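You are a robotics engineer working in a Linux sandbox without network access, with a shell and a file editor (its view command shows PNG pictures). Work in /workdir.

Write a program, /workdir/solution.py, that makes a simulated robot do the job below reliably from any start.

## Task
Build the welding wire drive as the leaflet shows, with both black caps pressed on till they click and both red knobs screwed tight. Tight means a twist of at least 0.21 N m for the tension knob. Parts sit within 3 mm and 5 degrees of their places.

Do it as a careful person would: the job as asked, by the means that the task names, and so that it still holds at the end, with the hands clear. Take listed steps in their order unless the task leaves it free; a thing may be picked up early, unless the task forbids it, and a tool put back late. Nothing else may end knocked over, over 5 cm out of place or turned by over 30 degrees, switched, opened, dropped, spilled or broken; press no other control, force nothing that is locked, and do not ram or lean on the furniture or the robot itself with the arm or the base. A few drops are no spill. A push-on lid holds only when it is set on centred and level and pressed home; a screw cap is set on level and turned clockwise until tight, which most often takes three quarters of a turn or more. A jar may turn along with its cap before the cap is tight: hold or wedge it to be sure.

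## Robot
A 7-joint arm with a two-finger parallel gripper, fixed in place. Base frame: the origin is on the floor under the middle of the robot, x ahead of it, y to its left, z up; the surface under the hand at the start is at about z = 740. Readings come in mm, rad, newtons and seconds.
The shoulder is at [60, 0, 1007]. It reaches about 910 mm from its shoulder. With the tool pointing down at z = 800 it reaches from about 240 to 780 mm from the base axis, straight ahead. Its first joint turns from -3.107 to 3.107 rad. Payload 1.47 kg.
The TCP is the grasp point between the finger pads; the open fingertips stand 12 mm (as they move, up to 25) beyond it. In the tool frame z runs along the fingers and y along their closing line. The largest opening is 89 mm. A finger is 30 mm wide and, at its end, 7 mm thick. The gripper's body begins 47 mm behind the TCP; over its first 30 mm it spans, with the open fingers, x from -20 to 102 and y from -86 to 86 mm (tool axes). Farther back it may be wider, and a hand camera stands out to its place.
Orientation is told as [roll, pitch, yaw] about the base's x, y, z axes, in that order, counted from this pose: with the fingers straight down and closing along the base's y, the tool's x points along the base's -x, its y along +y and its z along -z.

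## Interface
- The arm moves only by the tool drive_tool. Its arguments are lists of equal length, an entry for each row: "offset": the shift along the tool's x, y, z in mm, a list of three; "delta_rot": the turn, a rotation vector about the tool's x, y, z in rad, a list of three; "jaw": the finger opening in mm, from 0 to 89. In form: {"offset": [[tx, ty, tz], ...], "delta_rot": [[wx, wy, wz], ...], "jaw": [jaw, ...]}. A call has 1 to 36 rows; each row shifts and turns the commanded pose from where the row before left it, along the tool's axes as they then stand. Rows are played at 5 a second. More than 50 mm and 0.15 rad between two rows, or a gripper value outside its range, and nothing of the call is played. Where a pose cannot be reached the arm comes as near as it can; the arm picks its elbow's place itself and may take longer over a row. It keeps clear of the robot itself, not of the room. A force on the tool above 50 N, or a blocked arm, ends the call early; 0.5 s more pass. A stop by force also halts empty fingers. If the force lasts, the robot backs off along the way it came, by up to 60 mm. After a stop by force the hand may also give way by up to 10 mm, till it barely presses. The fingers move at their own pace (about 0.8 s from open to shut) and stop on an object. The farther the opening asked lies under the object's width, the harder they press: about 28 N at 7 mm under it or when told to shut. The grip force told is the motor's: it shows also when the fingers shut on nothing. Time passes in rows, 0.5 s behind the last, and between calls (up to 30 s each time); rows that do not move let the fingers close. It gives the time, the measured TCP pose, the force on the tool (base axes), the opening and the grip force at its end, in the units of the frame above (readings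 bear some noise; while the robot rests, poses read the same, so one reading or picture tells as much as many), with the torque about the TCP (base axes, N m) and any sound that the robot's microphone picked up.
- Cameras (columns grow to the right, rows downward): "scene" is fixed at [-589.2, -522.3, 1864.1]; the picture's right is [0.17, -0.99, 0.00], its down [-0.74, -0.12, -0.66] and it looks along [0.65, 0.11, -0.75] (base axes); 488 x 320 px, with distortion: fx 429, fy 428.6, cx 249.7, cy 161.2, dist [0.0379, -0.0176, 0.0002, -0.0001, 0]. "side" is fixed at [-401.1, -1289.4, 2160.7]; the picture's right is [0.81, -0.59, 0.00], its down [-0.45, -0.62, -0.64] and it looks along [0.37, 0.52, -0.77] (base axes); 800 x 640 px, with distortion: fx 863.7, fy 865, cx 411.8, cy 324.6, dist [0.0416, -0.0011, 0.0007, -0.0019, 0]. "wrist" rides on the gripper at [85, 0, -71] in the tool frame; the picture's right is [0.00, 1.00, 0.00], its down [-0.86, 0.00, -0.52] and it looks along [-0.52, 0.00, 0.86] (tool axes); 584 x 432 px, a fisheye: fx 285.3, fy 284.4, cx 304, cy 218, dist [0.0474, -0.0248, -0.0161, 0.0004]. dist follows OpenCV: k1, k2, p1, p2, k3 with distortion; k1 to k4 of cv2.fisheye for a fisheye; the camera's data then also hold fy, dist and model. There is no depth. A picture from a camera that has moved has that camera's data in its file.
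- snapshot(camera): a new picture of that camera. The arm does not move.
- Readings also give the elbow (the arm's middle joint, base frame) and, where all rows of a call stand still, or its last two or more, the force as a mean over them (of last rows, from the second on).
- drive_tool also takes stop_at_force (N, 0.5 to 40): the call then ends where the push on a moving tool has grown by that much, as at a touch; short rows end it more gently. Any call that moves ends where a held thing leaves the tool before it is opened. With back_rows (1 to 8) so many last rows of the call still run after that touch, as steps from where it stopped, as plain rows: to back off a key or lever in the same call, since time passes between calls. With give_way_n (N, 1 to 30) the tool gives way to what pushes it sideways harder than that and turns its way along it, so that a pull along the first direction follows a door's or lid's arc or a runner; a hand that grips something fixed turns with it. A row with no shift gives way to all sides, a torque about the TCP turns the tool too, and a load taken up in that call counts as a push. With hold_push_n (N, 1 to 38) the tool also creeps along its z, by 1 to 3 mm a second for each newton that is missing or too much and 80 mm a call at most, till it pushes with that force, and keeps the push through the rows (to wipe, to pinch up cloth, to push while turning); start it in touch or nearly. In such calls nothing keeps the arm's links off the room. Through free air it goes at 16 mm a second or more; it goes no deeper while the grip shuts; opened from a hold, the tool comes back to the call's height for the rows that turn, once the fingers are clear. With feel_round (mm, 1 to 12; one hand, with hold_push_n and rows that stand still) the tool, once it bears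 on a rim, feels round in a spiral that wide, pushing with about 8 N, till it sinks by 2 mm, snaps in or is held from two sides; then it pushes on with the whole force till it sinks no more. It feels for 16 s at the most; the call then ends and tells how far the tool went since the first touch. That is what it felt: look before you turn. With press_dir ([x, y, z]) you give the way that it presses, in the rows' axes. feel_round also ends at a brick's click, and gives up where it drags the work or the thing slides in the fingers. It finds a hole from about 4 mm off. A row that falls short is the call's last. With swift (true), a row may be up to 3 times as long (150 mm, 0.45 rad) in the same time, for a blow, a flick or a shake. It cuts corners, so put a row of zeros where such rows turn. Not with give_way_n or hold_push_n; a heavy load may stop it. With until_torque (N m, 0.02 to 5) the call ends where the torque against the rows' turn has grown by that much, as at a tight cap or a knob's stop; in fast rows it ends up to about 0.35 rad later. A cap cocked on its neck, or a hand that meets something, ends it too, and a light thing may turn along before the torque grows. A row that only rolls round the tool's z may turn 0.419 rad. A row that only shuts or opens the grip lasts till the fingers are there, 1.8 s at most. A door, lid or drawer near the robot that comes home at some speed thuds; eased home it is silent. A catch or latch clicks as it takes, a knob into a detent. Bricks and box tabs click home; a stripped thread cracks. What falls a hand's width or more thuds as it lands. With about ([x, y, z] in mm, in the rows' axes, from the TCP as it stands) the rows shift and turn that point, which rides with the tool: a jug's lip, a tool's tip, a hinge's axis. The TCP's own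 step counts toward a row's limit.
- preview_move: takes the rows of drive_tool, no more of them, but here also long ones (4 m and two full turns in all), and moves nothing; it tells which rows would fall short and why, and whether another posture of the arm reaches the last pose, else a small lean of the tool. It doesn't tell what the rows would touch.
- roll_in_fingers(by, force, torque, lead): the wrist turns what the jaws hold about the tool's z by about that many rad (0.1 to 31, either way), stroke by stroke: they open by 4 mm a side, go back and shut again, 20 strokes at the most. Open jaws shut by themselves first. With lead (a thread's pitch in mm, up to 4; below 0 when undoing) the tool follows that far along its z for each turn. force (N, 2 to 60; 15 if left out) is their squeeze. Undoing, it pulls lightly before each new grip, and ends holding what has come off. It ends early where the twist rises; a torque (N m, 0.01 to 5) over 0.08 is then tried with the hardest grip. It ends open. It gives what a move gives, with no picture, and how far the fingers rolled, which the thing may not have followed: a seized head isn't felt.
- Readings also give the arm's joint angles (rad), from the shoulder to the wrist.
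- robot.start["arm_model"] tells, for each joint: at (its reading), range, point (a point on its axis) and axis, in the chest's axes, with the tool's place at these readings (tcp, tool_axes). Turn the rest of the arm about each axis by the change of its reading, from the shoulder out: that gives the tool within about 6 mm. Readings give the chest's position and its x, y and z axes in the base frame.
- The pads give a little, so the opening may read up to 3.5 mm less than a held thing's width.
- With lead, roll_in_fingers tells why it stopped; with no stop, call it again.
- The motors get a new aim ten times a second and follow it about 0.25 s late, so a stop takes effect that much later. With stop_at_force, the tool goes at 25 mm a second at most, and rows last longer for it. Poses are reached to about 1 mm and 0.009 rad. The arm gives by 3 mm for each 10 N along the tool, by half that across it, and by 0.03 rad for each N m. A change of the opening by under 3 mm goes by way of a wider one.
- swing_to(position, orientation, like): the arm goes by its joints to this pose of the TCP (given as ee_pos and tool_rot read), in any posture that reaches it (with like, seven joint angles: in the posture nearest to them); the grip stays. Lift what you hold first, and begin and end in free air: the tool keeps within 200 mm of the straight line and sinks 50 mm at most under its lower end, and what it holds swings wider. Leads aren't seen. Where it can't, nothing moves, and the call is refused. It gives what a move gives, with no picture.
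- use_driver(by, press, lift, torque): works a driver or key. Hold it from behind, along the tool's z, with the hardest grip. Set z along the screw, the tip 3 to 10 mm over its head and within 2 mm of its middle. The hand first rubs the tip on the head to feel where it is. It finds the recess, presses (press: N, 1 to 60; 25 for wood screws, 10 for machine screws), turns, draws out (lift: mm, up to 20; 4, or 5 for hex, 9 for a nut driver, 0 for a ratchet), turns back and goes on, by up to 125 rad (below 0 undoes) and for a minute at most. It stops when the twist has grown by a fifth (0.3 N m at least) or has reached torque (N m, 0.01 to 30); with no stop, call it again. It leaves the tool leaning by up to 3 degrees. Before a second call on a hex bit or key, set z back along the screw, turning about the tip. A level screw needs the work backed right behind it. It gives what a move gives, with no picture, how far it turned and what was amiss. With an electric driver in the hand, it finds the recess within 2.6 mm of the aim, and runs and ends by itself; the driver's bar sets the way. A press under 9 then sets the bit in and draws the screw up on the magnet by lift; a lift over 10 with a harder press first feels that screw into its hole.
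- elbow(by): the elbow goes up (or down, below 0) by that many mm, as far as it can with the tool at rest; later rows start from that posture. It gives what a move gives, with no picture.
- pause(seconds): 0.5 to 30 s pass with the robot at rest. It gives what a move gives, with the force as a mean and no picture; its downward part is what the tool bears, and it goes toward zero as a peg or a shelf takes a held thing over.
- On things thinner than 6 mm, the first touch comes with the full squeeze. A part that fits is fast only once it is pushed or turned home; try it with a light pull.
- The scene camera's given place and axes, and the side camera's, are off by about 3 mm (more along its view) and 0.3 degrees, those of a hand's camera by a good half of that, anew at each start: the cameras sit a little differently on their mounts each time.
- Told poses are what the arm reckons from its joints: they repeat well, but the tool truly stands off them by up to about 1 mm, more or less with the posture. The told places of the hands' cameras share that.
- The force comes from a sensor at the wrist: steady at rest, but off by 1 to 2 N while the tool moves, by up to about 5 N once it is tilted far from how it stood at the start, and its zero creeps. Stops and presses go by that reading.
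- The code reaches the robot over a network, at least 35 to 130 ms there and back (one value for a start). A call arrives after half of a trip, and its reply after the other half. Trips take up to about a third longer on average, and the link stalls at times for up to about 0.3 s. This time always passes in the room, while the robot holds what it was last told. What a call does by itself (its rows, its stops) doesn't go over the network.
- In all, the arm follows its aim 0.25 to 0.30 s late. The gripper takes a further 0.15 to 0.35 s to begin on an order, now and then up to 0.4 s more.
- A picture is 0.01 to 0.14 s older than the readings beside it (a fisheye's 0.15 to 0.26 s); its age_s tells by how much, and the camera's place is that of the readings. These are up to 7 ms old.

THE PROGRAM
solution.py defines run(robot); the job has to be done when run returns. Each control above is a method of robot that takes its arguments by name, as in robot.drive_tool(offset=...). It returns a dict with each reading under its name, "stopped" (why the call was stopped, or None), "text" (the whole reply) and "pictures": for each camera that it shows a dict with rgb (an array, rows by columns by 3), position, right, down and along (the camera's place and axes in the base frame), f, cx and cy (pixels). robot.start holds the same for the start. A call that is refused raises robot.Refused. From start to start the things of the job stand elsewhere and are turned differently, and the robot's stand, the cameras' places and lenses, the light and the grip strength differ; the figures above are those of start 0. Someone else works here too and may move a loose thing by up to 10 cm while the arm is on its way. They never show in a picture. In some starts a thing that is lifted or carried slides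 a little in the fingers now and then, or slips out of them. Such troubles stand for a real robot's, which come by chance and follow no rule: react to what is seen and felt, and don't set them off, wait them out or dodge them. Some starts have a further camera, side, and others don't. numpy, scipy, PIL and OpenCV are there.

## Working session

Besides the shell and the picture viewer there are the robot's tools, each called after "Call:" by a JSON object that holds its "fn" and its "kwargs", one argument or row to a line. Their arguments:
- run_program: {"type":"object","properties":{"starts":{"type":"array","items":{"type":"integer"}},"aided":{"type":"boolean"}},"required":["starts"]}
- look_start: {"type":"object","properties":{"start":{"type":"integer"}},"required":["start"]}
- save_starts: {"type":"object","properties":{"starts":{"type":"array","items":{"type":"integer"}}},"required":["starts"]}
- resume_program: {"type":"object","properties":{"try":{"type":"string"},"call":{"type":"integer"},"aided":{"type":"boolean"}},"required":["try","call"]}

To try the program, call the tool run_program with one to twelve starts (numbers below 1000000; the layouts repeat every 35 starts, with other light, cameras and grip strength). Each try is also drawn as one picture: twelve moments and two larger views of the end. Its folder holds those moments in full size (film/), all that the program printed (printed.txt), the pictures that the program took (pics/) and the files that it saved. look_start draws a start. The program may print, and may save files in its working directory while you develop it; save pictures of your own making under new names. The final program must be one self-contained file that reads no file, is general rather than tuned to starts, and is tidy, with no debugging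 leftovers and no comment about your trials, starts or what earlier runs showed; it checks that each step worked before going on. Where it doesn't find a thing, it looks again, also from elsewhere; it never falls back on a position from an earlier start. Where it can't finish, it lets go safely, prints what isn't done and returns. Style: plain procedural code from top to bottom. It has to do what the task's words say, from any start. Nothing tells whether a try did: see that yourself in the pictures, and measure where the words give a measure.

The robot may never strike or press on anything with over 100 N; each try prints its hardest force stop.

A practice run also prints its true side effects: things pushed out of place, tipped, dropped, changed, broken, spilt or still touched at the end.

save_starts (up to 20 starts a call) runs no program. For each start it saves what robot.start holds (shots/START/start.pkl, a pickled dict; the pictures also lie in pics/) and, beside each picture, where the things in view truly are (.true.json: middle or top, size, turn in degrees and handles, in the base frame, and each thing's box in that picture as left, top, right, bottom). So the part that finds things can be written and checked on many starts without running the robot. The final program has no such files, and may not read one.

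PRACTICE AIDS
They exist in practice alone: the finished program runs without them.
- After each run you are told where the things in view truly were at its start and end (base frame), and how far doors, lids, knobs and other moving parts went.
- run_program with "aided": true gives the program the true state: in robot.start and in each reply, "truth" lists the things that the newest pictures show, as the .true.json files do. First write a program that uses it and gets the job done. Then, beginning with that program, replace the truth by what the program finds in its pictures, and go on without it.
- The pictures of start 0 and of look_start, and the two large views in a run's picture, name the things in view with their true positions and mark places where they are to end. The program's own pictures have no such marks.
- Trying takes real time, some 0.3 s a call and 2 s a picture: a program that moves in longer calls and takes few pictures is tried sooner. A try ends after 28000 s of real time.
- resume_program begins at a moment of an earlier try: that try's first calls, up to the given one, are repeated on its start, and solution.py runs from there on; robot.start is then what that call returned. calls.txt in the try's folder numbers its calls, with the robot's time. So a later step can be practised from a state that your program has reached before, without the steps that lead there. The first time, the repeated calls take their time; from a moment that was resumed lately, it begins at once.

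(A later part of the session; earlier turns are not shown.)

```bash
cd /workdir && cat dev/m_see.py
```

```text
# ---------------------------------------------------------------- parts in pictures
# A part is {"kind", "at", "axes"}: its bottom centre and its own axes in the base frame.

def part_at(kind, at, axes):
    return {"kind": kind, "at": np.array(at, float), "axes": axes}


def height_of(kind):
    return SHAPES[kind][-1][3]


def is_round(kind):
    return SHAPES[kind][-1][1] == 0


def middle_of(part):
    return part["at"] + part["axes"][:, 2] * height_of(part["kind"]) / 2


def is_apart(part, others):
    return all(np.linalg.norm(middle_of(part) - middle_of(other)) > 16 for other in others)


def nudged(part, change, axes=np.eye(3)):
    """The part shifted, and turned about its middle, along the given axes."""
    turned = turn(axes @ change[3:]) @ part["axes"]
    middle = middle_of(part) + axes @ change[:3]
    return part_at(part["kind"], middle - turned[:, 2] * height_of(part["kind"]) / 2, turned)


def flipped(part):
    """The part turned over in such a way that its widest prism stays where it is."""
    _, _, bottom, top, *_ = max(SHAPES[part["kind"]])
    return dict(part, at=part["at"] + part["axes"][:, 2] * (bottom + top), axes=part["axes"] @ DOWN)


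def outline(length, width, z, x=0.0):
    if width:
        return np.array([[-1, -1, 1], [1, -1, 1], [1, 1, 1], [-1, 1, 1]]) * [length / 2, width / 2, z] + [x, 0, 0]
    return circle_edges(x, 0, length / 2, z, 28)[:, :3]


def corners_of(part):
    local = [outline(length, width, z) for length, width, *rest in SHAPES[part["kind"]] for z in rest[:2]]
    return np.vstack(local) @ part["axes"].T + part["at"]


def resting(kind, middle, axes, level):
    """The part with its middle over a point and its lowest corner on a level."""
    part = part_at(kind, np.r_[middle[:2], 0.0] - axes[:, 2] * height_of(kind) / 2, axes)
    part["at"][2] += level - corners_of(part)[:, 2].min()
    return part


def ways_to_rest(kind):
    """Axes in which the part can lie: for each tilt, a list in steps of heading."""
    counts = [1 if is_round(kind) and tilt[0] % 180 == 0 else 24 for tilt in RESTS[kind]]
    return [[turn_z(i * np.pi / 12) @ turn(np.radians(tilt + (0,))) for i in range(count)]
            for tilt, count in zip(RESTS[kind], counts)]


def likeness(part, views):
    """How well the part's drawn silhouette covers a patch of its colours, from 0 to 1."""
    hits, own, total = 0.0, 0.0, 0.0
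    for view in views:
        eye = (view["at"] - part["at"]) @ part["axes"]
        pixels = project(corners_of(part), view)
        margin = 0.15 * np.ptp(pixels, axis=0).max() + 2
        low = np.clip(pixels.min(axis=0) - margin, 0, view["free"].shape[::-1]).astype(int)
        high = np.clip(pixels.max(axis=0) + margin + 1, 0, view["free"].shape[::-1]).astype(int)
        if (high - low).min() < 4:
            continue
        seen = view["colours"][low[1]:high[1], low[0]:high[0]].repeat(2, axis=0).repeat(2, axis=1)
        drawn = np.zeros_like(seen)
        far_to_near = sorted(SHAPES[part["kind"]], key=lambda shape: -abs(np.clip(eye[2], *shape[2:4]) - eye[2]))
        for length, width, bottom, top, end, side, holes in far_to_near:
            faces = [(np.vstack([outline(length, width, bottom), outline(length, width, top)]), side)]
            near = np.clip(eye[2], bottom, top)
            if near != eye[2]:
                faces += [(outline(length, width, near), end)]
                faces += [(outline(size, 0, z, x), ANY if size < 20 else ANY - PALE)
                          for x, size, z in holes if z == near]
            for points, colour in faces:
                pixels = 2 * (project(points @ part["axes"].T + part["at"], view) - low) + 0.5
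                cv2.fillConvexPoly(drawn, cv2.convexHull(np.round(16 * pixels).astype(np.int32)), colour, shift=4)
        inside = (drawn > 0) & (drawn < ANY) & (seen > 0)
        hits += np.count_nonzero(inside & (drawn & seen > 0))
        own += np.count_nonzero(inside & (seen & COLOURS[part["kind"]] > 0))
        total += np.count_nonzero(inside) + np.count_nonzero((drawn == 0) & (seen & COLOURS[part["kind"]] > 0))
    return min(hits, 4 * own) / (total + 40.0)


def climb(part, views, steps, axes=np.eye(3)):
    """Nudge the part in ever smaller steps while its likeness grows."""
    best = likeness(part, views)
    for scale in (1.0, 0.5, 0.25):
        for _ in range(6):
            before = best
            for step in np.vstack([np.diag(steps), -np.diag(steps)]) * scale:
                trial = nudged(part, step, axes)
                score = likeness(trial, views) if step.any() else 0.0
                if score > best:
                    part, best = trial, score
            if best == before:
                break
    return dict(part, score=best)


def prism_distance(local, length, width, bottom, top):
    """About how far points lie outside a prism; below 0 inside it."""
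    x, y, z = np.moveaxis(local, -1, 0)
    if width:
        x, y = np.abs(x) - length / 2, np.abs(y) - width / 2
        aside = np.where((x > 0) & (y > 0), np.hypot(x, y), np.maximum(x, y))
    else:
        aside = np.hypot(x, y) - length / 2
    return np.maximum(aside, np.maximum(bottom - z, z - top))


def visible_edges(part, viewpoint):
    """Points and tangents, in the part's own frame, of the edges that show from a viewpoint."""
    eye = (viewpoint - part["at"]) @ part["axes"]
    edges = []
    for length, width, bottom, top, _, side, holes in SHAPES[part["kind"]]:
        for z in (bottom, top) if side != ANY else (top if eye[2] > bottom else bottom,):
            edges.append(rectangle_edges(0, 0, length, width, z, 1.5) if width
                         else circle_edges(0, 0, length / 2, z, int(2 * length)))
        edges += [circle_edges(x, 0, size / 2, z, int(2 * size)) for x, size, z in holes if x or not width]
        opening = np.arccos(min(length / 2 / np.hypot(*eye[:2]), 1.0))
        flanks = [turn_z(np.arctan2(eye[1], eye[0]) + k * opening)[:, 0] * length / 2 for k in (-1, 1)]
        for foot in [] if side == ANY else outline(length, width, 0) if width else flanks:
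            edges.append([np.r_[foot[:2], z, UP] for z in np.arange(bottom + 1.5, top - 1, 2.0)])
    edges = np.vstack(edges)
    sights = eye - edges[:, :3]
    sights /= np.linalg.norm(sights, axis=1, keepdims=True)
    lines = edges[:, None, :3] + sights[:, None] * np.geomspace(0.6, 70, 30)[:, None]
    gaps = [prism_distance(lines, *shape[:4]).min(axis=1) for shape in SHAPES[part["kind"]]]
    return edges[np.min(gaps, axis=0) > -0.1]


def fit_part(part, views, spread, spans, axes=np.eye(3)):
    """Lay the part's edges on the pictures' edges; "share" tells how many of them were found."""
    chosen = {}

    def scene(values, fixed):
        if fixed.tobytes() not in chosen:
            chosen[fixed.tobytes()] = [visible_edges(nudged(part, fixed, axes), view["at"]) for view in views]
        trial = nudged(part, values, axes)
        return [(view, edges[:, :3] @ trial["axes"].T + trial["at"], edges[:, 3:] @ trial["axes"].T)
                for view, edges in zip(views, chosen[fixed.tobytes()])]

    change, share = fit_edges(scene, np.zeros(6), np.maximum(spread, 1e-4), spans, 0.15)
    fitted = nudged(part, change, axes)
    return dict(fitted, share=share, score=likeness(fitted, views))


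def views_on(point, views, count=3):
    """The nearest views that show the surroundings of a point."""
    ring = circle_edges(point[0], point[1], 16, point[2], 8)[:, :3]
    showing = [view for view in views if sample(view["free"], project(ring, view), cv2.INTER_NEAREST).mean() > 0.8]
    return sorted(showing, key=lambda view: np.linalg.norm(view["at"] - point))[:count]


def without_base(view):
    """The view with the base blanked out, so that its fittings aren't taken for loose parts."""
    free = view["free"].copy()
    for x, y, length, width, bottom, top in BASE_PRISMS:
        rim = np.vstack([rectangle_edges(x, y, length + 3, (width or length) + 3, z, 10) for z in (bottom, top)])
        pixels = project(on_base(rim[:, :3]), view)
        cv2.fillConvexPoly(free, cv2.convexHull(np.round(pixels).astype(np.int32)), 0)
    return dict(view, free=free, colours=view["colours"] * free)


def bore_contrast(cap, view):
    """How squarely the view faces an end of the cap, which end that is, and how much darker its middle is."""
    eye = (view["at"] - middle_of(cap)) @ cap["axes"]
    rings = [circle_edges(0, 0, size, height_of(cap["kind"]) * (eye[2] > 0), 16)[:, :3] for size in (2.5, 8.5)]
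    middle, rim = [np.median(sample(view["rgb"], project(ring @ cap["axes"].T + cap["at"], view))) for ring in rings]
    return abs(eye[2]) / np.linalg.norm(eye), eye[2] > 0, (rim - middle) / (rim + 10.0)


def bore_down(part, views):
    """A cap's outline is the same either way up; only the dark bore tells which end is its bottom."""
    if part["kind"] != "roll cap":
        return part
    _, top_shows, contrast = max(bore_contrast(part, view) for view in views)
    return flipped(part) if top_shows == (contrast > 0.25) else part


def identify(kind, point, views, level):
    """The best way in which a part of this kind can lie near the point."""
    tried = []
    for ways in ways_to_rest(kind):
        turnable = 0.2 * (len(ways) > 1)
        guesses = [resting(kind, point, axes, level) for axes in ways]
        scores = np.array([likeness(guess, views) for guess in guesses])
        peaks = [i for i in np.argsort(-scores) if scores[i] >= max(scores[i - 1], scores[(i + 1) % len(ways)])]
        parts = [climb(guesses[i], views, [4, 4, 0, 0, 0, turnable]) for i in peaks[:4]]
        best = max(part["score"] for part in parts + tried)
        if best < 0.25:
            return None
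        tried += [fit_part(part, views, [3, 3, 0.5, 0, 0, turnable], (3, 2)) for part in parts
                  if part["score"] > best - 0.15]
    return bore_down(max(tried, key=merit), views)


def is_plug(part, views):
    """Whether one of the leads' plugs explains the pictures about as well as the part does."""
    plug = COLOURS[part["kind"]] in (BRASS, RED, DARK) and identify("plug", middle_of(part), views, job["table"])
    return bool(plug) and merit(plug) > merit(part) - 0.08


def merit(part):
    return part["score"] + 0.5 * part["share"] + 0.06 * (part["axes"][2, 2] > 0.9)


def is_sure(part):
    """Colour says little about a gear, since much else is pale: it has to show its edges too."""
    if part["kind"] == "roll gear" and part["share"] < 0.42:
        return False
    return merit(part) > 0.96 or (part["score"] > 0.4 and part["share"] > 0.72)


# ---------------------------------------------------------------- the table seen from above

def map_points(z):
    line = (np.arange(CELLS) - CELLS / 2) * CELL
    return np.dstack(np.meshgrid(line + job["shoulder"][0], line + job["shoulder"][1]) + (np.full((CELLS, CELLS), z),))


def chart(views, z):
    """Each view's colour classes, laid on the level z, with a weight that favours steep sight."""
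    points, layers = map_points(z), []
    for view in views:
        colours = sample(view["colours"], project(points, view), cv2.INTER_NEAREST)
        steep = (view["at"][2] - z) / np.linalg.norm(view["at"] - points, axis=2)
        layers.append((colours, ((colours > 0) * (steep > 0.45) * steep ** 4).astype(np.float32)))
    return layers


def share_of(colour, layers):
    return sum(weight * (colours & colour > 0) for colours, weight in layers) / (sum(w for _, w in layers) + 1e-4)


def best_pattern(layers, patches, z):
    """Where and how turned a pattern of (colours, weight, x, y, length, width) patches fits best."""
    shares = {colour: share_of(colour, layers) for colour, *_ in patches}
    found = []
    for angle in np.radians(np.arange(0, 360, 4)):
        frame = np.c_[turn_z(angle)[:2, :2], (np.eye(2) - turn_z(angle)[:2, :2]) @ [CELLS / 2, CELLS / 2]]
        turned = {colour: cv2.warpAffine(share, frame, (CELLS, CELLS), flags=cv2.WARP_INVERSE_MAP | cv2.INTER_LINEAR)
                  for colour, share in shares.items()}
        score = sum(weight * np.roll(cv2.blur(turned[colour], (round(length / CELL) | 1, round(width / CELL) | 1)),
                                     (-round(y / CELL), -round(x / CELL)), axis=(0, 1))
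                    for colour, weight, x, y, length, width in patches)
        _, top, _, cell = cv2.minMaxLoc(score)
        found.append((top, np.r_[(frame @ (cell + (1,)) - CELLS / 2) * CELL + job["shoulder"][:2], z, angle]))
    return max(found, key=lambda entry: entry[0])


def find_base(views):
    z = job["table"] + PLATE_HEIGHT
    patches = [(GREY, 0.3, 0, 0, 245, 145), (BRASS, 0.25, -100, -58, 38, 18), (DARK, 0.15, -5, 101, 95, 40),
               (WOOD, 0.1, 0, -92, 245, 20), (WOOD, 0.1, -141, 0, 20, 145), (WOOD, 0.1, 141, 0, 20, 145)]
    return best_pattern(chart(views, z), patches, z)


def find_holder(views):
    z = job["table"] + 16.0
    patches = [(BLUE, 1.0, 0, 0, 138, 58), (BLUE, -1.0, 0, 0, 200, 120), (WOOD, 0.5, 0, 0, 200, 120)]
    return best_pattern(chart(views, z), patches, z)


def find_leaflet(views):
    """The middle of the leaflet's lower edge; the leaflet leans back toward its own y."""
    patches = [(GREY, 0.25, 0, 8, 414, 14), (GREY, 0.15, 0, 50, 380, 70), (WOOD, 0.4, 0, -8, 414, 14),
               (WOOD, 0.1, -228, 4, 24, 9), (WOOD, 0.1, 228, 4, 24, 9)]
    return best_pattern(chart(views, job["table"]), patches, job["table"])


def find_welder(views):
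    """The welding machine's near front corner; the machine stands toward its own +x and -y."""
    patches = [(TEAL, 0.2, 120, -40, 120, 60), (DARK | TEAL, 0.2, 60, -8, 120, 14), (GREY | TEAL, 0.15, 8, -40, 14, 80),
               (WOOD, 0.2, 60, 8, 120, 14), (WOOD, 0.25, -8, -20, 14, 40)]
    return best_pattern(chart(views, job["table"]), patches, job["table"])


def find_parts(kind, views, level):
    """All parts of a kind that lie on the level."""
    z = level + 0.7 * height_of(kind)
    layers = chart(views, z)
    size = min(max(shape[0] for shape in SHAPES[kind]), 50) / CELL
    disc = cv2.getStructuringElement(cv2.MORPH_ELLIPSE, (35, 35))
    tabletop = cv2.morphologyEx((share_of(WOOD, layers) > 0.4).astype(np.uint8), cv2.MORPH_CLOSE, disc)
    share = share_of(COLOURS[kind], layers) * tabletop
    blob = cv2.GaussianBlur(share, (0, 0), 0.38 * size) - cv2.GaussianBlur(share, (0, 0), 0.8 * size)
    peaks = (blob == cv2.dilate(blob, np.ones((9, 9)))) & (blob > 0.04)
    spots = map_points(z)[peaks][np.argsort(-blob[peaks])]
    parts = []
    for spot in [spot for spot in spots if radius(spot) < 920][:32]:
        part = identify(kind, spot, views_on(spot, views), level)
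        if part and is_sure(part) and not is_plug(part, views_on(spot, views)):
            parts.append(part)
    return parts


def evidence(kind, cells, view):
    """For each cell of the room: how much it lies on an edge in the view, and how much in the part's colour."""
    smooth = cv2.GaussianBlur(np.sqrt(view["rgb"] + 8.0), (0, 0), 0.8)
    slope = np.linalg.norm(np.dstack(np.gradient(smooth, axis=(0, 1))), axis=2)
    pixels, own = project(cells, view), view["colours"] & COLOURS[kind] > 0
    if kind == "roll gear":
        tint = smooth[..., 0] / smooth[..., 2]
        own &= tint > np.percentile(np.append(tint[view["colours"] & GREY > 0], 1.0), 40) + 0.03
    edge = sum(np.minimum(cv2.dilate(slope, np.ones((size, size))), most) for size, most in ((3, 0.7), (5, 0.4))) / 2
    edge = np.where(view["free"] > 0, edge, 0.18)
    return sample(edge, pixels), sample(cv2.blur(own.astype(np.float32), (15, 15)), pixels)


def stray_guesses(kind, point, views, prisms, known):
    """Likely poses of a part near the point: cells of the room that lie on an edge in the views vote for them."""
    foot = np.r_[point[:2], job["table"]]
    cells = foot + CELL * np.moveaxis(np.mgrid[-60:61, -60:61, -16:56], 0, -1)
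    strides = [cells.shape[1] * cells.shape[2], cells.shape[2], 1]
    on_edge, in_colour = zip(*[evidence(kind, cells.reshape(len(cells), -1, 3), view) for view in views])
    cells = cells.reshape(-1, 3).astype(np.float32)
    room = np.min([prism_distance((cells - at) @ axes, *shape) for at, axes, shape in prisms], axis=0)
    room = np.minimum(room, cells[:, 2] - job["table"])
    votes = np.sort(on_edge, axis=0)[:-1].mean(axis=0).ravel() * (room > 2.5) - 0.5 * (room < -3)
    colour = np.mean(in_colour, axis=0).ravel() * (room > -7)
    colour *= (np.abs(cells - foot) < [130, 130, 115]).all(axis=1) & (cells[:, 2] > job["table"])
    for other in known:
        colour *= np.linalg.norm((cells - middle_of(other)) * [1, 1, 0.5 if is_round(kind) else 2], axis=1) > 25
    count = 400 if is_round(kind) else 1700
    places = np.argsort(-colour)[:min(np.count_nonzero(colour > 0.3), 30000000 // count)]
    guesses = []
    for i in range(count if len(places) else 0):
        axes = turn_z(2.4 * i) @ turn([np.arccos(1 - 2 * i / (count - 1)), 0, 0]) @ turn_z(1.3 * i)
        part = part_at(kind, -axes[:, 2] * height_of(kind) / 2, axes)
        edges = visible_edges(part, np.array([1.0, 1.0, 300.0]))[:, :3] @ axes.T + part["at"]
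        shifts = np.round(edges[::len(edges) // 40 + 1] / CELL).astype(int) @ strides
        score = sum(votes[places + shift] for shift in shifts) / len(shifts) + 0.1 * colour[places]
        for _ in range(3):
            middle = cells[places[score.argmax()]]
            guesses.append(dict(part_at(kind, part["at"] + middle, axes), score=score.max()))
            score[np.abs(cells[places] - middle).max(axis=1) < 20] = -1
    return sorted(guesses, key=lambda part: part["score"], reverse=True)[:400]


def find_stray(likely, point, views, prisms):
    """A part that has come to rest anyhow near the point, as on the base or against something."""
    kind, chosen = likely["kind"], [likely]
    known = [other for other in job["parts"] + [seated(step) for step in job["built"]] if other["kind"] == kind]
    guesses = stray_guesses(kind, point, views, prisms, known)
    for guess in sorted(guesses, key=lambda part: part["score"] + 0.3 * likeness(part, views), reverse=True):
        if len(chosen) < 130 and sum(not is_apart(guess, [other]) for other in chosen) < 25:
            chosen.append(guess)
    for spans in ((6, 4, 3), (6, 4, 3, 2), (3, 2, 2)):
        fitted = [fit_part(part, views, [5, 5, 5, 0.3, 0.3, 0.3], spans) for part in chosen]
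        fitted = [part for part in fitted
                  if is_apart(part, known) and clearance(corners_of(part) + 4 * UP, prisms) > -5]
        fitted = sorted(fitted, key=lambda part: part["share"] + 0.5 * part["score"], reverse=True)[:8]
        chosen = fitted + [flipped(part) for part in fitted]
    if not fitted or fitted[0]["share"] < (0.43 if fitted[0]["score"] > 0.6 else 0.51) or is_plug(fitted[0], views):
        return None
    return bore_down(fitted[0], views)
```

View /workdir/v/s117.png

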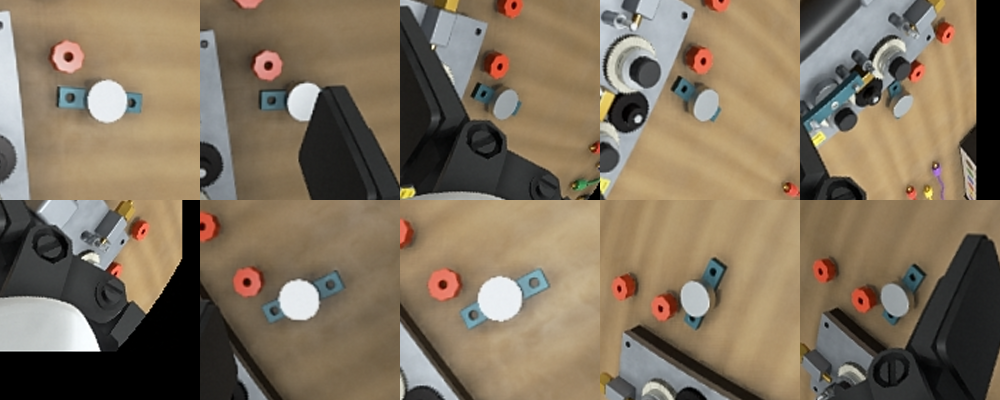

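View /workdir/v/s118.png

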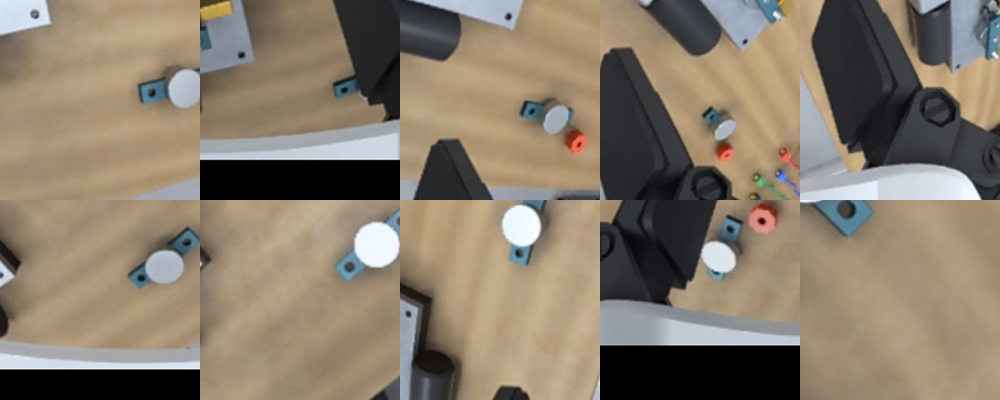

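```bash
cd /workdir && cat dev/m_plan.py
```

```text
# ---------------------------------------------------------------- keeping clear of things

def prisms_of(part):
    return [(part["at"], part["axes"], shape[:4]) for shape in SHAPES[part["kind"]]]


def seated(step):
    """The step's part as it sits on the base."""
    return part_at(step[0], on_base(step[1]), turn_z(job["base"][3]))


def obstacles(loose=True):
    """All that stands on the table, as prisms: (place, axes, (length, width, bottom, top))."""
    if job["base"] is None:
        return []
    prisms = [(on_base([x, y, 0]), turn_z(job["base"][3]), shape) for x, y, *shape in BASE_PRISMS]
    for part in job["parts"] * loose + [seated(step) for step in job["built"]]:
        prisms += prisms_of(part)
    return prisms + job["bystanders"]


def hand_points(pose, opening):
    """Points that fill the fingers, the gripper, its camera and the wrist."""
    half, tip = opening / 2, tip_length(opening)
    local = [box_points((-20, 40), (-62, 62), (-77, -47), (5, 9, 2)),
             box_points((-38, 50), (-62, 62), (-150, -80), (5, 7, 4)),
             box_points((50, 104), (-24, 24), (-100, -56), (5, 4, 3))]
    local += [circle_edges(0, 0, 50, z, 12)[:, :3] for z in (-170, -210, -250, -290)]
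    for side in (-1, 1):
        local.append(box_points((-15, 15), (side * half, side * (half + 8)), (tip - 36, tip), (7, 2, 6)))
        local.append(box_points((-20, 20), (side * half, side * (half + 26)), (tip - 52, tip - 39), (7, 5, 2)))
        local.append(box_points((-20, 20), (side * (half + 30), side * (half + 42)), (-77, tip - 56), (4, 2, 3)))
    wrist = wrist_of(pose) + 58 * np.vstack([np.eye(3), -np.eye(3)])
    return np.vstack([np.vstack(local) @ axes_of(pose).T + pose[:3], wrist])


def clearance(points, prisms):
    gaps = [prism_distance((points - at) @ axes, *shape).min() for at, axes, shape in prisms]
    return min(gaps + [8 * (points[:, 2].min() - job["table"] - 0.5)])


def in_room(held, pose):
    return part_at(held["kind"], pose[:3] + axes_of(pose) @ held["at"], axes_of(pose) @ held["axes"])


def trouble(pose, opening, prisms):
    """A cost for working at this pose: 0 with ample room and reach, over 100 where it can't be done."""
    poses = [pose, backed(pose, HOVER)]
    reach = min(reach_left(each) for each in poses)
    if reach < 2 or abs(pose[3] - bearing(pose)) > 2.8:
        return 1000.0
    room = min(clearance(hand_points(each, opening), prisms) for each in poses)
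    return 1.5 * max(15 - reach, 0) + 0.1 * max(15 - room, 0) + 4 * max(4.5 - room, 0) + 100 * (room < 0)


def cheapest(options, extra, enough=1000):
    """The option whose own "cost" plus its extra cost is least; the extra is worked out only as needed."""
    best = {"cost": np.inf, "pose": job["pose"]}
    for count, option in enumerate(sorted(options, key=lambda each: each["cost"])):
        if option["cost"] >= best["cost"] - 0.05 or (count > enough and best["cost"] < 45):
            break
        best = min(best, dict(option, cost=option["cost"] + extra(option)), key=lambda each: each["cost"])
    return best


def closings_of(part):
    """Where the fingers can close on the part: (which prism, its centre, the direction, the width)."""
    x_axis, y_axis, z_axis = part["axes"].T
    level = np.cross(z_axis, UP) if abs(z_axis[2]) < 0.999 else turn_z(bearing(part["at"]))[:, 1]
    for index, (length, width, bottom, top, *_) in enumerate(SHAPES[part["kind"]]):
        ways = [(y_axis, width), (x_axis, length + 1)] if width else [
            (turn(z_axis * i * np.pi / 12) @ level / np.linalg.norm(level), length) for i in range(12)]
        for across, size in ways + [(z_axis, top - bottom)]:
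            yield index, part["at"] + z_axis * (bottom + top) / 2, across, size
    yield -1, middle_of(part), z_axis, height_of(part["kind"])


def righting_of(held):
    """The hand's axes, heading along x, in which the held part is best set down, and a cost for that way.

    A part that is let go nearly upright falls flat by itself; one that can't be turned so far in one go
    is set on its side first.
    """
    kind, (x, y, z) = held["kind"], held["axes"][:, 2]
    length, width = SHAPES[kind][0][:2]
    leeway = 0.72 * np.arctan2(width or length, height_of(kind))
    needed = wrap(np.arctan2(x, -z) - 0.3, np.pi if kind == "feed roll" else 2 * np.pi) + 0.3
    leans = needed + np.array([0, 1, -1, 2, -2]) * np.pi / 2
    short = np.abs(leans - np.clip(leans, LEANS[0], LEANS[-1]))
    costs = np.array([0, 18, 18, 50, 50]) + 12 * short + 100 * (short > [leeway, 0.15, 0.15, 0.8, 0.8])
    if abs(y) > 0.7:
        axes = hand_axes(0.0)
        return turn([0.55 * np.sign((axes @ held["axes"])[1, 2]), 0.0, 0.0]) @ axes, 30.0
    return hand_axes(0.0, np.clip(leans[costs.argmin()], LEANS[0], LEANS[-1])), min(costs.min(), 60.0)


def grasps_of(part, aside):
    """Ways to take the part. A "direct" one serves for fitting it; after any other it is set down anew.

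    The fingers may come at the part twisted or rolled, since closing draws it into line with them.
    """
    kind, upright = part["kind"], part["axes"][2, 2] > 0.99
    floor, top = np.sort(corners_of(part)[:, 2])[[0, -1]]
    for (index, centre, across, width), side, lean in itertools.product(closings_of(part), (-1, 1), LEANS):
        if abs(across[2]) > 0.72 or width > 70:
            continue
        usual = upright and index == len(SHAPES[kind]) - 1
        heading, roll = np.arctan2(across[1], across[0]) + side * np.pi / 2, np.arcsin(across[2])
        aligned = turn(-side * roll * turn_z(heading)[:, 0]) @ hand_axes(heading, lean, heading)
        righting, extra = righting_of(part_at(kind, centre, aligned.T @ part["axes"]))
        twists = (0.0, -0.4, 0.4, -0.8, 0.8)[:5 if width < 25 else 3] if usual and not is_round(kind) else (0.0,)
        hands = [(hand_axes(heading + twist, lean, heading + twist), abs(twist) + abs(roll)) for twist in twists]
        for axes, askew in hands + [(aligned, 0.0)] * int(abs(roll) > 0.1):
            direct = usual and not lean and askew < 0.15 and axes is not aligned and width > 15
            lowest = max(floor + 3, centre[2] - 14)
            if usual and (direct or kind != "wire guide"):
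                lowest = part["at"][2] + GRIP_HEIGHTS[kind]
            shifts = (aside,) if direct else (0.0, -10.0, 10.0) if "stray" in part or not upright else (0.0,)
            for tips, shift in itertools.product(np.arange(lowest, max(top - 5, lowest + 1), 5.0)[:4], shifts):
                pad = np.r_[centre[:2], tips + 10 * np.cos(lean) + 15 * abs(np.sin(lean))]
                grip = np.array([shift, 0.0, tip_length(width) - 10])
                pose = pose_of(pad - axes @ grip, axes)
                held = part_at(kind, (part["at"] - pad) @ aligned + grip, aligned.T @ part["axes"])
                cost = 0.5 * abs(pose[3] - bearing(pose)) + 0.8 * (tips - lowest) + 10 * abs(roll) + 20 * askew
                cost += 0 if direct else 12 + extra + 5 * abs(lean) + 0.4 * abs(shift) + 6 * (upright and not usual)
                for spare in (14, 8):
                    yield {"pose": pose, "width": width, "opening": min(width + spare + 45 * askew, OPEN), "held": held,
                           "direct": direct, "righting": righting, "cost": cost + 2 * (spare < 14)}


def best_grasp(part, aside=0.0, near=None):
    """The easiest grasp; one like the grasp "near" is preferred, and those that have failed are avoided."""
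    prisms, grasps = obstacles(), list(grasps_of(part, aside))
    for grasp in grasps:
        grasp["cost"] += 0 if near is None else min(20 * np.linalg.norm(grasp["pose"][3:] - near[3:]), 4)
        grasp["cost"] += 25 * sum(np.linalg.norm((grasp["pose"] - pose) * [1, 1, 1, 40, 40, 40]) < 9
                                  for pose in job["failed"])

    def extra(grasp):
        down = pose_of(grasp["pose"][:3], grasp["righting"])
        hand, held = hand_points(down, grasp["width"] + 3), in_room(grasp["held"], down)
        if min(prism_distance((hand - at) @ axes, *shape).min() for at, axes, shape in prisms_of(held)) < 0:
            return 1000.0
        fall = max(corners_of(held)[:, 2].min() + 1.5 - hand[:, 2].min(), 0) * (not grasp["direct"])
        return 3 * fall + trouble(grasp["pose"], grasp["opening"], prisms)

    return cheapest(grasps, extra)


def settled(part):
    """The part as it is likely to lie on the table once it is let go."""
    ways = [axes for ways in ways_to_rest(part["kind"]) for axes in ways
            if axes[2, 2] > 0.99 or part["axes"][2, 2] < 0.6]
    axes = max(ways, key=lambda way: np.sum(way * part["axes"] * [0.3, 0.3, 1 + 30 * is_round(part["kind"])]))
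    return resting(part["kind"], middle_of(part), axes, job["table"])


def best_set_down(grasp):
    """A free spot of the table, and the hand's pose there, from which the held part is easily taken again."""
    points, prisms, held = map_points(job["table"]), obstacles(), grasp["held"]
    distance = np.linalg.norm(points[..., :2] - job["shoulder"][:2], axis=2)
    room = CELL * cv2.distanceTransform(job["bare"].astype(np.uint8), cv2.DIST_L2, 5)
    value = np.minimum(room, 70) - 0.03 * np.linalg.norm(points - job["pose"][:3], axis=2)
    value[(distance < 360) | (distance > 680)] = -1000
    options = []
    for _ in range(12):
        cell = np.unravel_index(value.argmax(), value.shape)
        for spin in np.arange(-5, 6) * np.pi / 6:
            heading = bearing(points[cell]) + spin
            axes = turn_z(heading) @ grasp["righting"]
            part = resting(held["kind"], points[cell], axes @ held["axes"], job["table"])
            pose = pose_of(part["at"] - axes @ held["at"], axes)
            fall = max(job["table"] + 1.5 - hand_points(pose, grasp["width"])[:, 2].min(), 0)
            options.append({"part": part, "pose": raised(pose, fall),
                            "cost": 0.2 * (70 - value[cell]) + abs(spin - job["pose"][3] + bearing(job["pose"]))})
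        value[np.linalg.norm(points - points[cell], axis=2) < 50] = -1000

    def extra(option):
        cost = trouble(option["pose"], grasp["opening"], prisms)
        cost += 5 * max(15 - clearance(corners_of(option["part"]) + 3 * UP, prisms), 0)
        return cost if cost > 100 else cost + best_grasp(settled(option["part"]))["cost"]

    return cheapest(options, extra, 22)


def seat_heading(step):
    """The heading in which the hand has most room at the part's place."""
    kind, at = step[0], on_base(step[1])
    width = SHAPES[kind][-1][1 if kind == "pressure arm" else 0]
    if is_round(kind):
        headings = bearing(at) + np.arange(-10, 11) * np.pi / 12
    else:
        headings = job["base"][3] + np.pi / 2 * (kind == "wire guide") + np.array([0, np.pi])
    grip = at + UP * (GRIP_HEIGHTS[kind] + tip_length(width)) + finger_shift(kind)
    poses, prisms = [pose_of(grip, hand_axes(heading)) for heading in headings], obstacles()
    options = [{"pose": pose, "cost": 0.5 * abs(pose[3] - bearing(pose))} for pose in poses]
    return cheapest(options, lambda option: trouble(raised(option["pose"], 2), width + 8, prisms))["pose"][3]


def finger_shift(kind):
    """Guides are held off their middle, so that the fingers pass the pins beside the slots."""
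    return turn_z(job["base"][3]) @ [0.0, -5.0 * (kind == "wire guide"), 0.0]


def lifted(pose, z, farthest=2000.0):
    """The pose raised to at least z, and drawn in as far as the arm's reach asks."""
    pose = np.r_[polar(bearing(pose), min(radius(pose), farthest), max(pose[2], z)), pose[3:]]
    while reach_left(pose) < 8 and radius(wrist_of(pose)) > 400:
        pose[:3] = polar(bearing(pose), radius(pose) - 2, pose[2])
    return pose


def route_to(goal):
    """Up, round the robot and down; nearer to the robot or higher where something tall is in the way."""
    start, prisms, routes = job["aim"], obstacles(), []
    for height, farthest in [(150, far) for far in (2000, 680, 620, 560, 480)] + [(220, 420), (330, 420)]:
        z = job["table"] + height
        ends = [lifted(pose, z, farthest + 150 * np.hypot(*pose[4:])) for pose in (start, goal)]
        ends = [np.r_[bearing(end), radius(end), end[2:]] for end in ends]
        count = 2 + int(np.abs((ends[1] - ends[0]) * [1, 0, 0, 0, 1, 1]).max() / 0.3)
        arc = [lifted(np.r_[polar(*place[:3]), place[3:]], z) for place in np.linspace(*ends, count)]
        route = [lifted(start, job["table"] + 150)] + arc + [lifted(goal, job["table"] + 150)]
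        room = min(clearance(hand_points(pose, job["jaw"] + 12), prisms)
                   for a, b in zip(route, route[1:]) for pose in path_between(a, b, 40, 0.25))
        routes.append((room, route + [goal]))
        if room > 20:
            break
    log('route', len(routes), room)#DEV
    return max(routes, key=lambda entry: round(entry[0]))[1]


def hugging(route, held):
    """The route kept just over the loose parts and over the base, so that a part that slips doesn't fall far."""
    prisms, poses = obstacles(loose=False), []
    for pose in [pose for a, b in zip(route[:1] + route, route[:-1]) for pose in path_between(a, b, 30)]:
        points = np.vstack([hand_points(pose, job["jaw"] + 12), corners_of(in_room(held, pose))])
        height = points[:, 2].min() - job["table"]
        free = clearance(points + (42 - height) * UP, prisms) > 24
        poses.append(lifted(raised(pose, 42 - height if free else max(104 - height, 0)), job["table"]))
    return poses + route[-1:]


def travel(goal):
    return fly(*route_to(goal), rest=1)
```

```bash
cd /workdir && cat dev/m_cam.py; cat dev/t33.py
```

```text
# ---------------------------------------------------------------- the hand's camera

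def mounted(view, mount):
    """The view with the camera placed by the hand's pose and a correction: shift, turn, focal length."""
    hand = axes_of(view["pose"])
    return dict(view, at=view["pose"][:3] + hand @ (CAMERA + CAMERA_AXES @ mount[:3]),
                axes=hand @ CAMERA_AXES @ turn(mount[3:6]), focal=view["told_focal"] * (1 + mount[6]))


def view_of(picture):
    view = mounted({"pose": job["pose"].copy(), "opening": job["reply"]["grip_width"],
                    "rgb": np.asarray(picture["rgb"], np.float32), "dist": np.array(picture["dist"], float),
                    "told_focal": np.array([picture["f"], picture["fy"]], float),
                    "middle": np.array([picture["cx"], picture["cy"]], float)}, job["mount"])
    view["free"] = free_pixels(view)
    view["colours"] = colour_classes(view)
    return view


def look():
    reply = job["robot"].snapshot(camera="wrist")
    keep(reply)#DEV
    return view_of(reply["pictures"]["wrist"])


def project(points, view):
    """Where points of the room lie in the fisheye picture."""
    local = (points - view["at"]) @ view["axes"]
    aside = np.hypot(local[..., 0], local[..., 1]) + 1e-9
    angle = np.arctan2(aside, local[..., 2])
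    k, square = view["dist"], np.minimum(angle, 1.25) ** 2
    bent = angle * (1 + square * (k[0] + square * (k[1] + square * (k[2] + square * k[3]))))
    return local[..., :2] * (bent / aside)[..., None] * view["focal"] + view["middle"]


def sample(image, pixels, method=cv2.INTER_LINEAR):
    pixels = pixels.astype(np.float32)
    if pixels.ndim == 2:
        return sample(image, pixels[:, None], method)[:, 0]
    return cv2.remap(image, pixels[..., 0], pixels[..., 1], method)


def box_points(xs, ys, zs, counts=(2, 2, 2)):
    lines = [np.linspace(*span, count) for span, count in zip((xs, ys, zs), counts)]
    return np.stack(np.meshgrid(*lines), axis=-1).reshape(-1, 3)


def free_pixels(view):
    """1 where the picture shows the room, 0 on the hand and outside the lens's circle."""
    free = np.zeros(view["rgb"].shape[:2], np.uint8)
    cv2.circle(free, tuple(int(c) for c in view["middle"]), int(1.01 * view["focal"][0]), 1, -1)
    free[:2], free[-2:], free[:, :2], free[:, -2:] = 0, 0, 0, 0
    half, tip = view["opening"] / 2, tip_length(view["opening"])
    boxes = [box_points((-20, 40), (-62, 62), (-62, -56), (2, 7, 2)),
             box_points((-20, 22), (-86, 86), (-60, -42), (2, 7, 2))]
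    for side in (-1, 1):
        boxes += [box_points((-15.8, 15.8), (side * (half - 0.3), side * (half + 9.5)), (tip - 45, tip + 1), (3, 2, 4)),
                  box_points((-16, 18), (side * half, side * (half + 42)), (-60, tip - 39), (3, 3, 3))]
    for corners in boxes:
        pixels = project(corners @ axes_of(view["pose"]).T + view["pose"][:3], view)
        cv2.fillConvexPoly(free, cv2.convexHull(np.round(pixels).astype(np.int32)), 0)
    return free


def tones_of(rgb):
    """For each pixel, as logarithms: red over green, blue over green, and green."""
    red, green, blue = np.moveaxis(np.log(cv2.GaussianBlur(np.asarray(rgb, np.float32), (0, 0), 0.6) + 6.0), 2, 0)
    return np.dstack([red - green, blue - green, green])


def wood_tone(picture):
    """The table's tone in this light: it is the warmest large area in a picture from over it."""
    tones = tones_of(picture["rgb"]).reshape(-1, 3)
    tones = tones[tones[:, 2] > np.percentile(tones[:, 2], 75) - 0.9]
    tint = tones[:, 0] - tones[:, 1]
    return np.median(tones[tint > np.percentile(tint, 88) - 0.15], axis=0)


def colour_classes(view):
    """One colour bit for each free pixel; the table's wood is the reference for cast and brightness."""
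    tones = tones_of(view["rgb"])
    change = tones - job["first_wood"]
    wood = (view["free"] > 0) & ((change > [-0.1, -0.36, -1.0]) & (change < [0.27, 0.12, 1.0])).all(axis=2)
    if wood.mean() > 0.08:
        job["wood"] = np.median(tones[wood], axis=0)
    warm, cool, light = np.moveaxis(tones - job["wood"], 2, 0)
    grey = cool - warm > 0.2
    rules = [(view["free"] == 0, 0), (warm > 0.17 - 0.42 * np.minimum(cool, 0.3), RED),
             ((cool > 0.56) & (warm < -0.3), BLUE), (warm < -0.38, TEAL),
             ((cool < -0.15) | (cool + warm < -0.2) | ((warm + 0.7 * cool < -0.075) & (light > 0.1)), BRASS),
             ((light < -1.0) | (grey & (light < -0.12)), DARK), (grey | (light - 1.5 * warm > 0.4), PALE)]
    return np.select(*zip(*rules), default=WOOD).astype(np.uint8)


def edge_profiles(view, points, tangents, span):
    """Edge strength across each projected model edge, in half-pixel steps over +-span pixels."""
    pixels = project(points, view)
    along = project(points + 0.1 * tangents, view) - pixels
    along /= np.linalg.norm(along, axis=1, keepdims=True) + 1e-12
    across = np.c_[along[:, 1], -along[:, 0]]
    steps = np.arange(-span - 1.5, span + 1.51, 0.5)
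    line = pixels[:, None] + across[:, None] * steps[None, :, None]
    colours = sum(sample(view["rgb"], line + k * along[:, None]) for k in (-1, 0, 1)) / 3
    slope = gaussian_filter1d(np.sqrt(colours + 8.0), 1.3, axis=1, order=1)
    free = sample(view["free"], line, cv2.INTER_NEAREST)
    strength = 2 * np.linalg.norm(slope, axis=2) * free
    return pixels, across, steps, strength, free[:, len(steps) // 2] > 0


def find_edges(view, points, tangents, span, least=0.25):
    """For each model edge point: the picture's edge near it, its normal, and whether there is one."""
    pixels, across, steps, strength, free = edge_profiles(view, points, tangents, span)
    before, here, after = strength[:, 2:-4], strength[:, 3:-3], strength[:, 4:-2]
    steps = steps[3:-3]
    peaks = np.where((here >= before) & (here >= after) & (before > 0) & (after > 0), here, 0.0)
    best = (np.arange(len(points)), (np.sqrt(peaks) * np.exp(-0.5 * (steps / span) ** 2)).argmax(axis=1))
    curve = np.minimum(before[best] - 2 * here[best] + after[best], -1e-9)
    shift = steps[best[1]] + 0.5 * np.clip(0.5 * (before[best] - after[best]) / curve, -1, 1)
    return pixels + across * shift[:, None], across, free & (peaks[best] > least), free


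def fit_edges(scene, start, spread, spans, least=0.25):
    """Adjust parameters till model edges lie on picture edges.

    scene(parameters, fixed) lists (view, points, tangents), choosing its points as at the parameters
    `fixed`. The spread holds each parameter near its start. Gives the parameters and the share of
    the visible model edges that were found.
    """
    start, spread = np.array(start, float), np.array(spread, float)
    values, share = start.copy(), 0.0
    for span in spans:
        fixed = values.copy()
        found = [find_edges(view, points, tangents, span, least) for view, points, tangents in scene(fixed, fixed)]

        def misfit(trial):
            return np.concatenate([((project(points, view) - edge) * across).sum(axis=1)[good]
                                   for (view, points, _), (edge, across, good, _) in zip(scene(trial, fixed), found)])

        error = misfit(values)
        slopes = np.stack([(misfit(values + 1e-3 * step) - error) * 1e3 for step in np.diag(spread)], axis=1)
        change = np.zeros(len(values))
        for softness in (0.7, 0.4, 0.25, 0.2):
            weights = 1 / (1 + ((error + slopes @ change) / (softness * span)) ** 2) ** 2
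            weighted = slopes.T * weights
            change = -np.linalg.solve(weighted @ slopes + np.eye(len(values)),
                                      weighted @ error + (values - start) / spread)
        values = values + change * spread
        share = (np.abs(error + slopes @ change) < 0.9).sum() / max(sum(f[3].sum() for f in found), 12)
    return values, share


def rectangle_edges(x, y, length, width, z, step):
    corners = np.array([[-1, -1], [1, -1], [1, 1], [-1, 1], [-1, -1]]) * [length / 2, width / 2] + [x, y]
    rows = []
    for a, b in zip(corners, corners[1:]):
        size = np.linalg.norm(b - a)
        for distance in np.linspace(1.5, size - 1.5, max(int(size / step), 3)):
            rows.append(np.r_[a + (b - a) * distance / size, z, (b - a) / size, 0.0])
    return np.array(rows)


def circle_edges(x, y, size, z, count):
    angles = np.arange(count) * 2 * np.pi / count
    cos, sin = np.cos(angles), np.sin(angles)
    return np.c_[x + size * cos, y + size * sin, np.full(count, z), -sin, cos, np.zeros(count)]


def plate_edges(slots=True):
    """Points and tangents of the plate's outline, label, bolts and slots."""
    rim = rectangle_edges(0, 0, 249.0, 149.3, 0, 7)
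    x, y = rim[:, 0], rim[:, 1]
    hidden = ((y > 70) & (x > 40) & (x < 110)) | ((x > 120) & (np.abs(y) < 30))
    edges = [rim[~hidden], rectangle_edges(-99.95, -57.8, 40.2, 20.3, 0.4, 4)]
    edges += [circle_edges(x, y, 3.9, 0.7, 12) for x, y in ((112.8, -63.9), (112.8, 63.9), (-112.8, 63.9))]
    if slots:
        edges += [rectangle_edges(x, 0, 20.9, 8.8, 0, 2.5) for x in (0, -99.85)]
    return np.vstack(edges)


def on_base(local, base=None):
    base = job["base"] if base is None else base
    return np.asarray(local, float) @ turn_z(base[3]).T + base[:3]


def fit_base(views, base, spread, spans, slots=True):
    """Fit the base's place and heading, and with eleven spreads also the camera's mount."""
    edges = plate_edges(slots)

    def scene(values, _):
        points, tangents = on_base(edges[:, :3], values), edges[:, 3:] @ turn_z(values[3]).T
        return [(mounted(view, values[4:]) if len(values) > 4 else view, points, tangents) for view in views]

    return fit_edges(scene, np.r_[base, job["mount"]][:len(spread)], spread, spans)


exec(open('/workdir/dev/off.py').read());exec(open('/workdir/dev/m_task.py').read())
calls(19,104,188,215);calls(19,104,251,251);calls(19,104,291,311);calls(19,104,475,492)
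N=nums(19,104);VERB[0]=1
def show(p): return '%s %.2f %.2f'%(middle_of(p),p['score'],p['share'])
A=[U(19,104,n) for n in N if 31<=n<41];y=np.radians(-137);job['base']=np.r_[np.array([368,-354,783])-turn_z(y)@[12.5,26,7],y]
values, share = fit_base(A, job["base"], [5, 5, 5, 0.05, 2, 2, 3, 0.004, 0.004, 0.004, 0.003], (9, 7, 4, 2, 2));print(share)
job.update(base=values[:4], mount=values[4:], table=values[2] - PLATE_HEIGHT,built=STEPS[:7],parts=[],bystanders=[])
for n,st in ((215,7),(311,7),(492,8)):
    v=U(19,104,n,40);track_base(v);print(n,is_in_place(STEPS[st],[v]))
for a in (241,282,336,368,398):
    vs=[U(19,104,n) for n in [n for n in N if n>=a][:4]];print(a,is_in_place(STEPS[7],vs))
```

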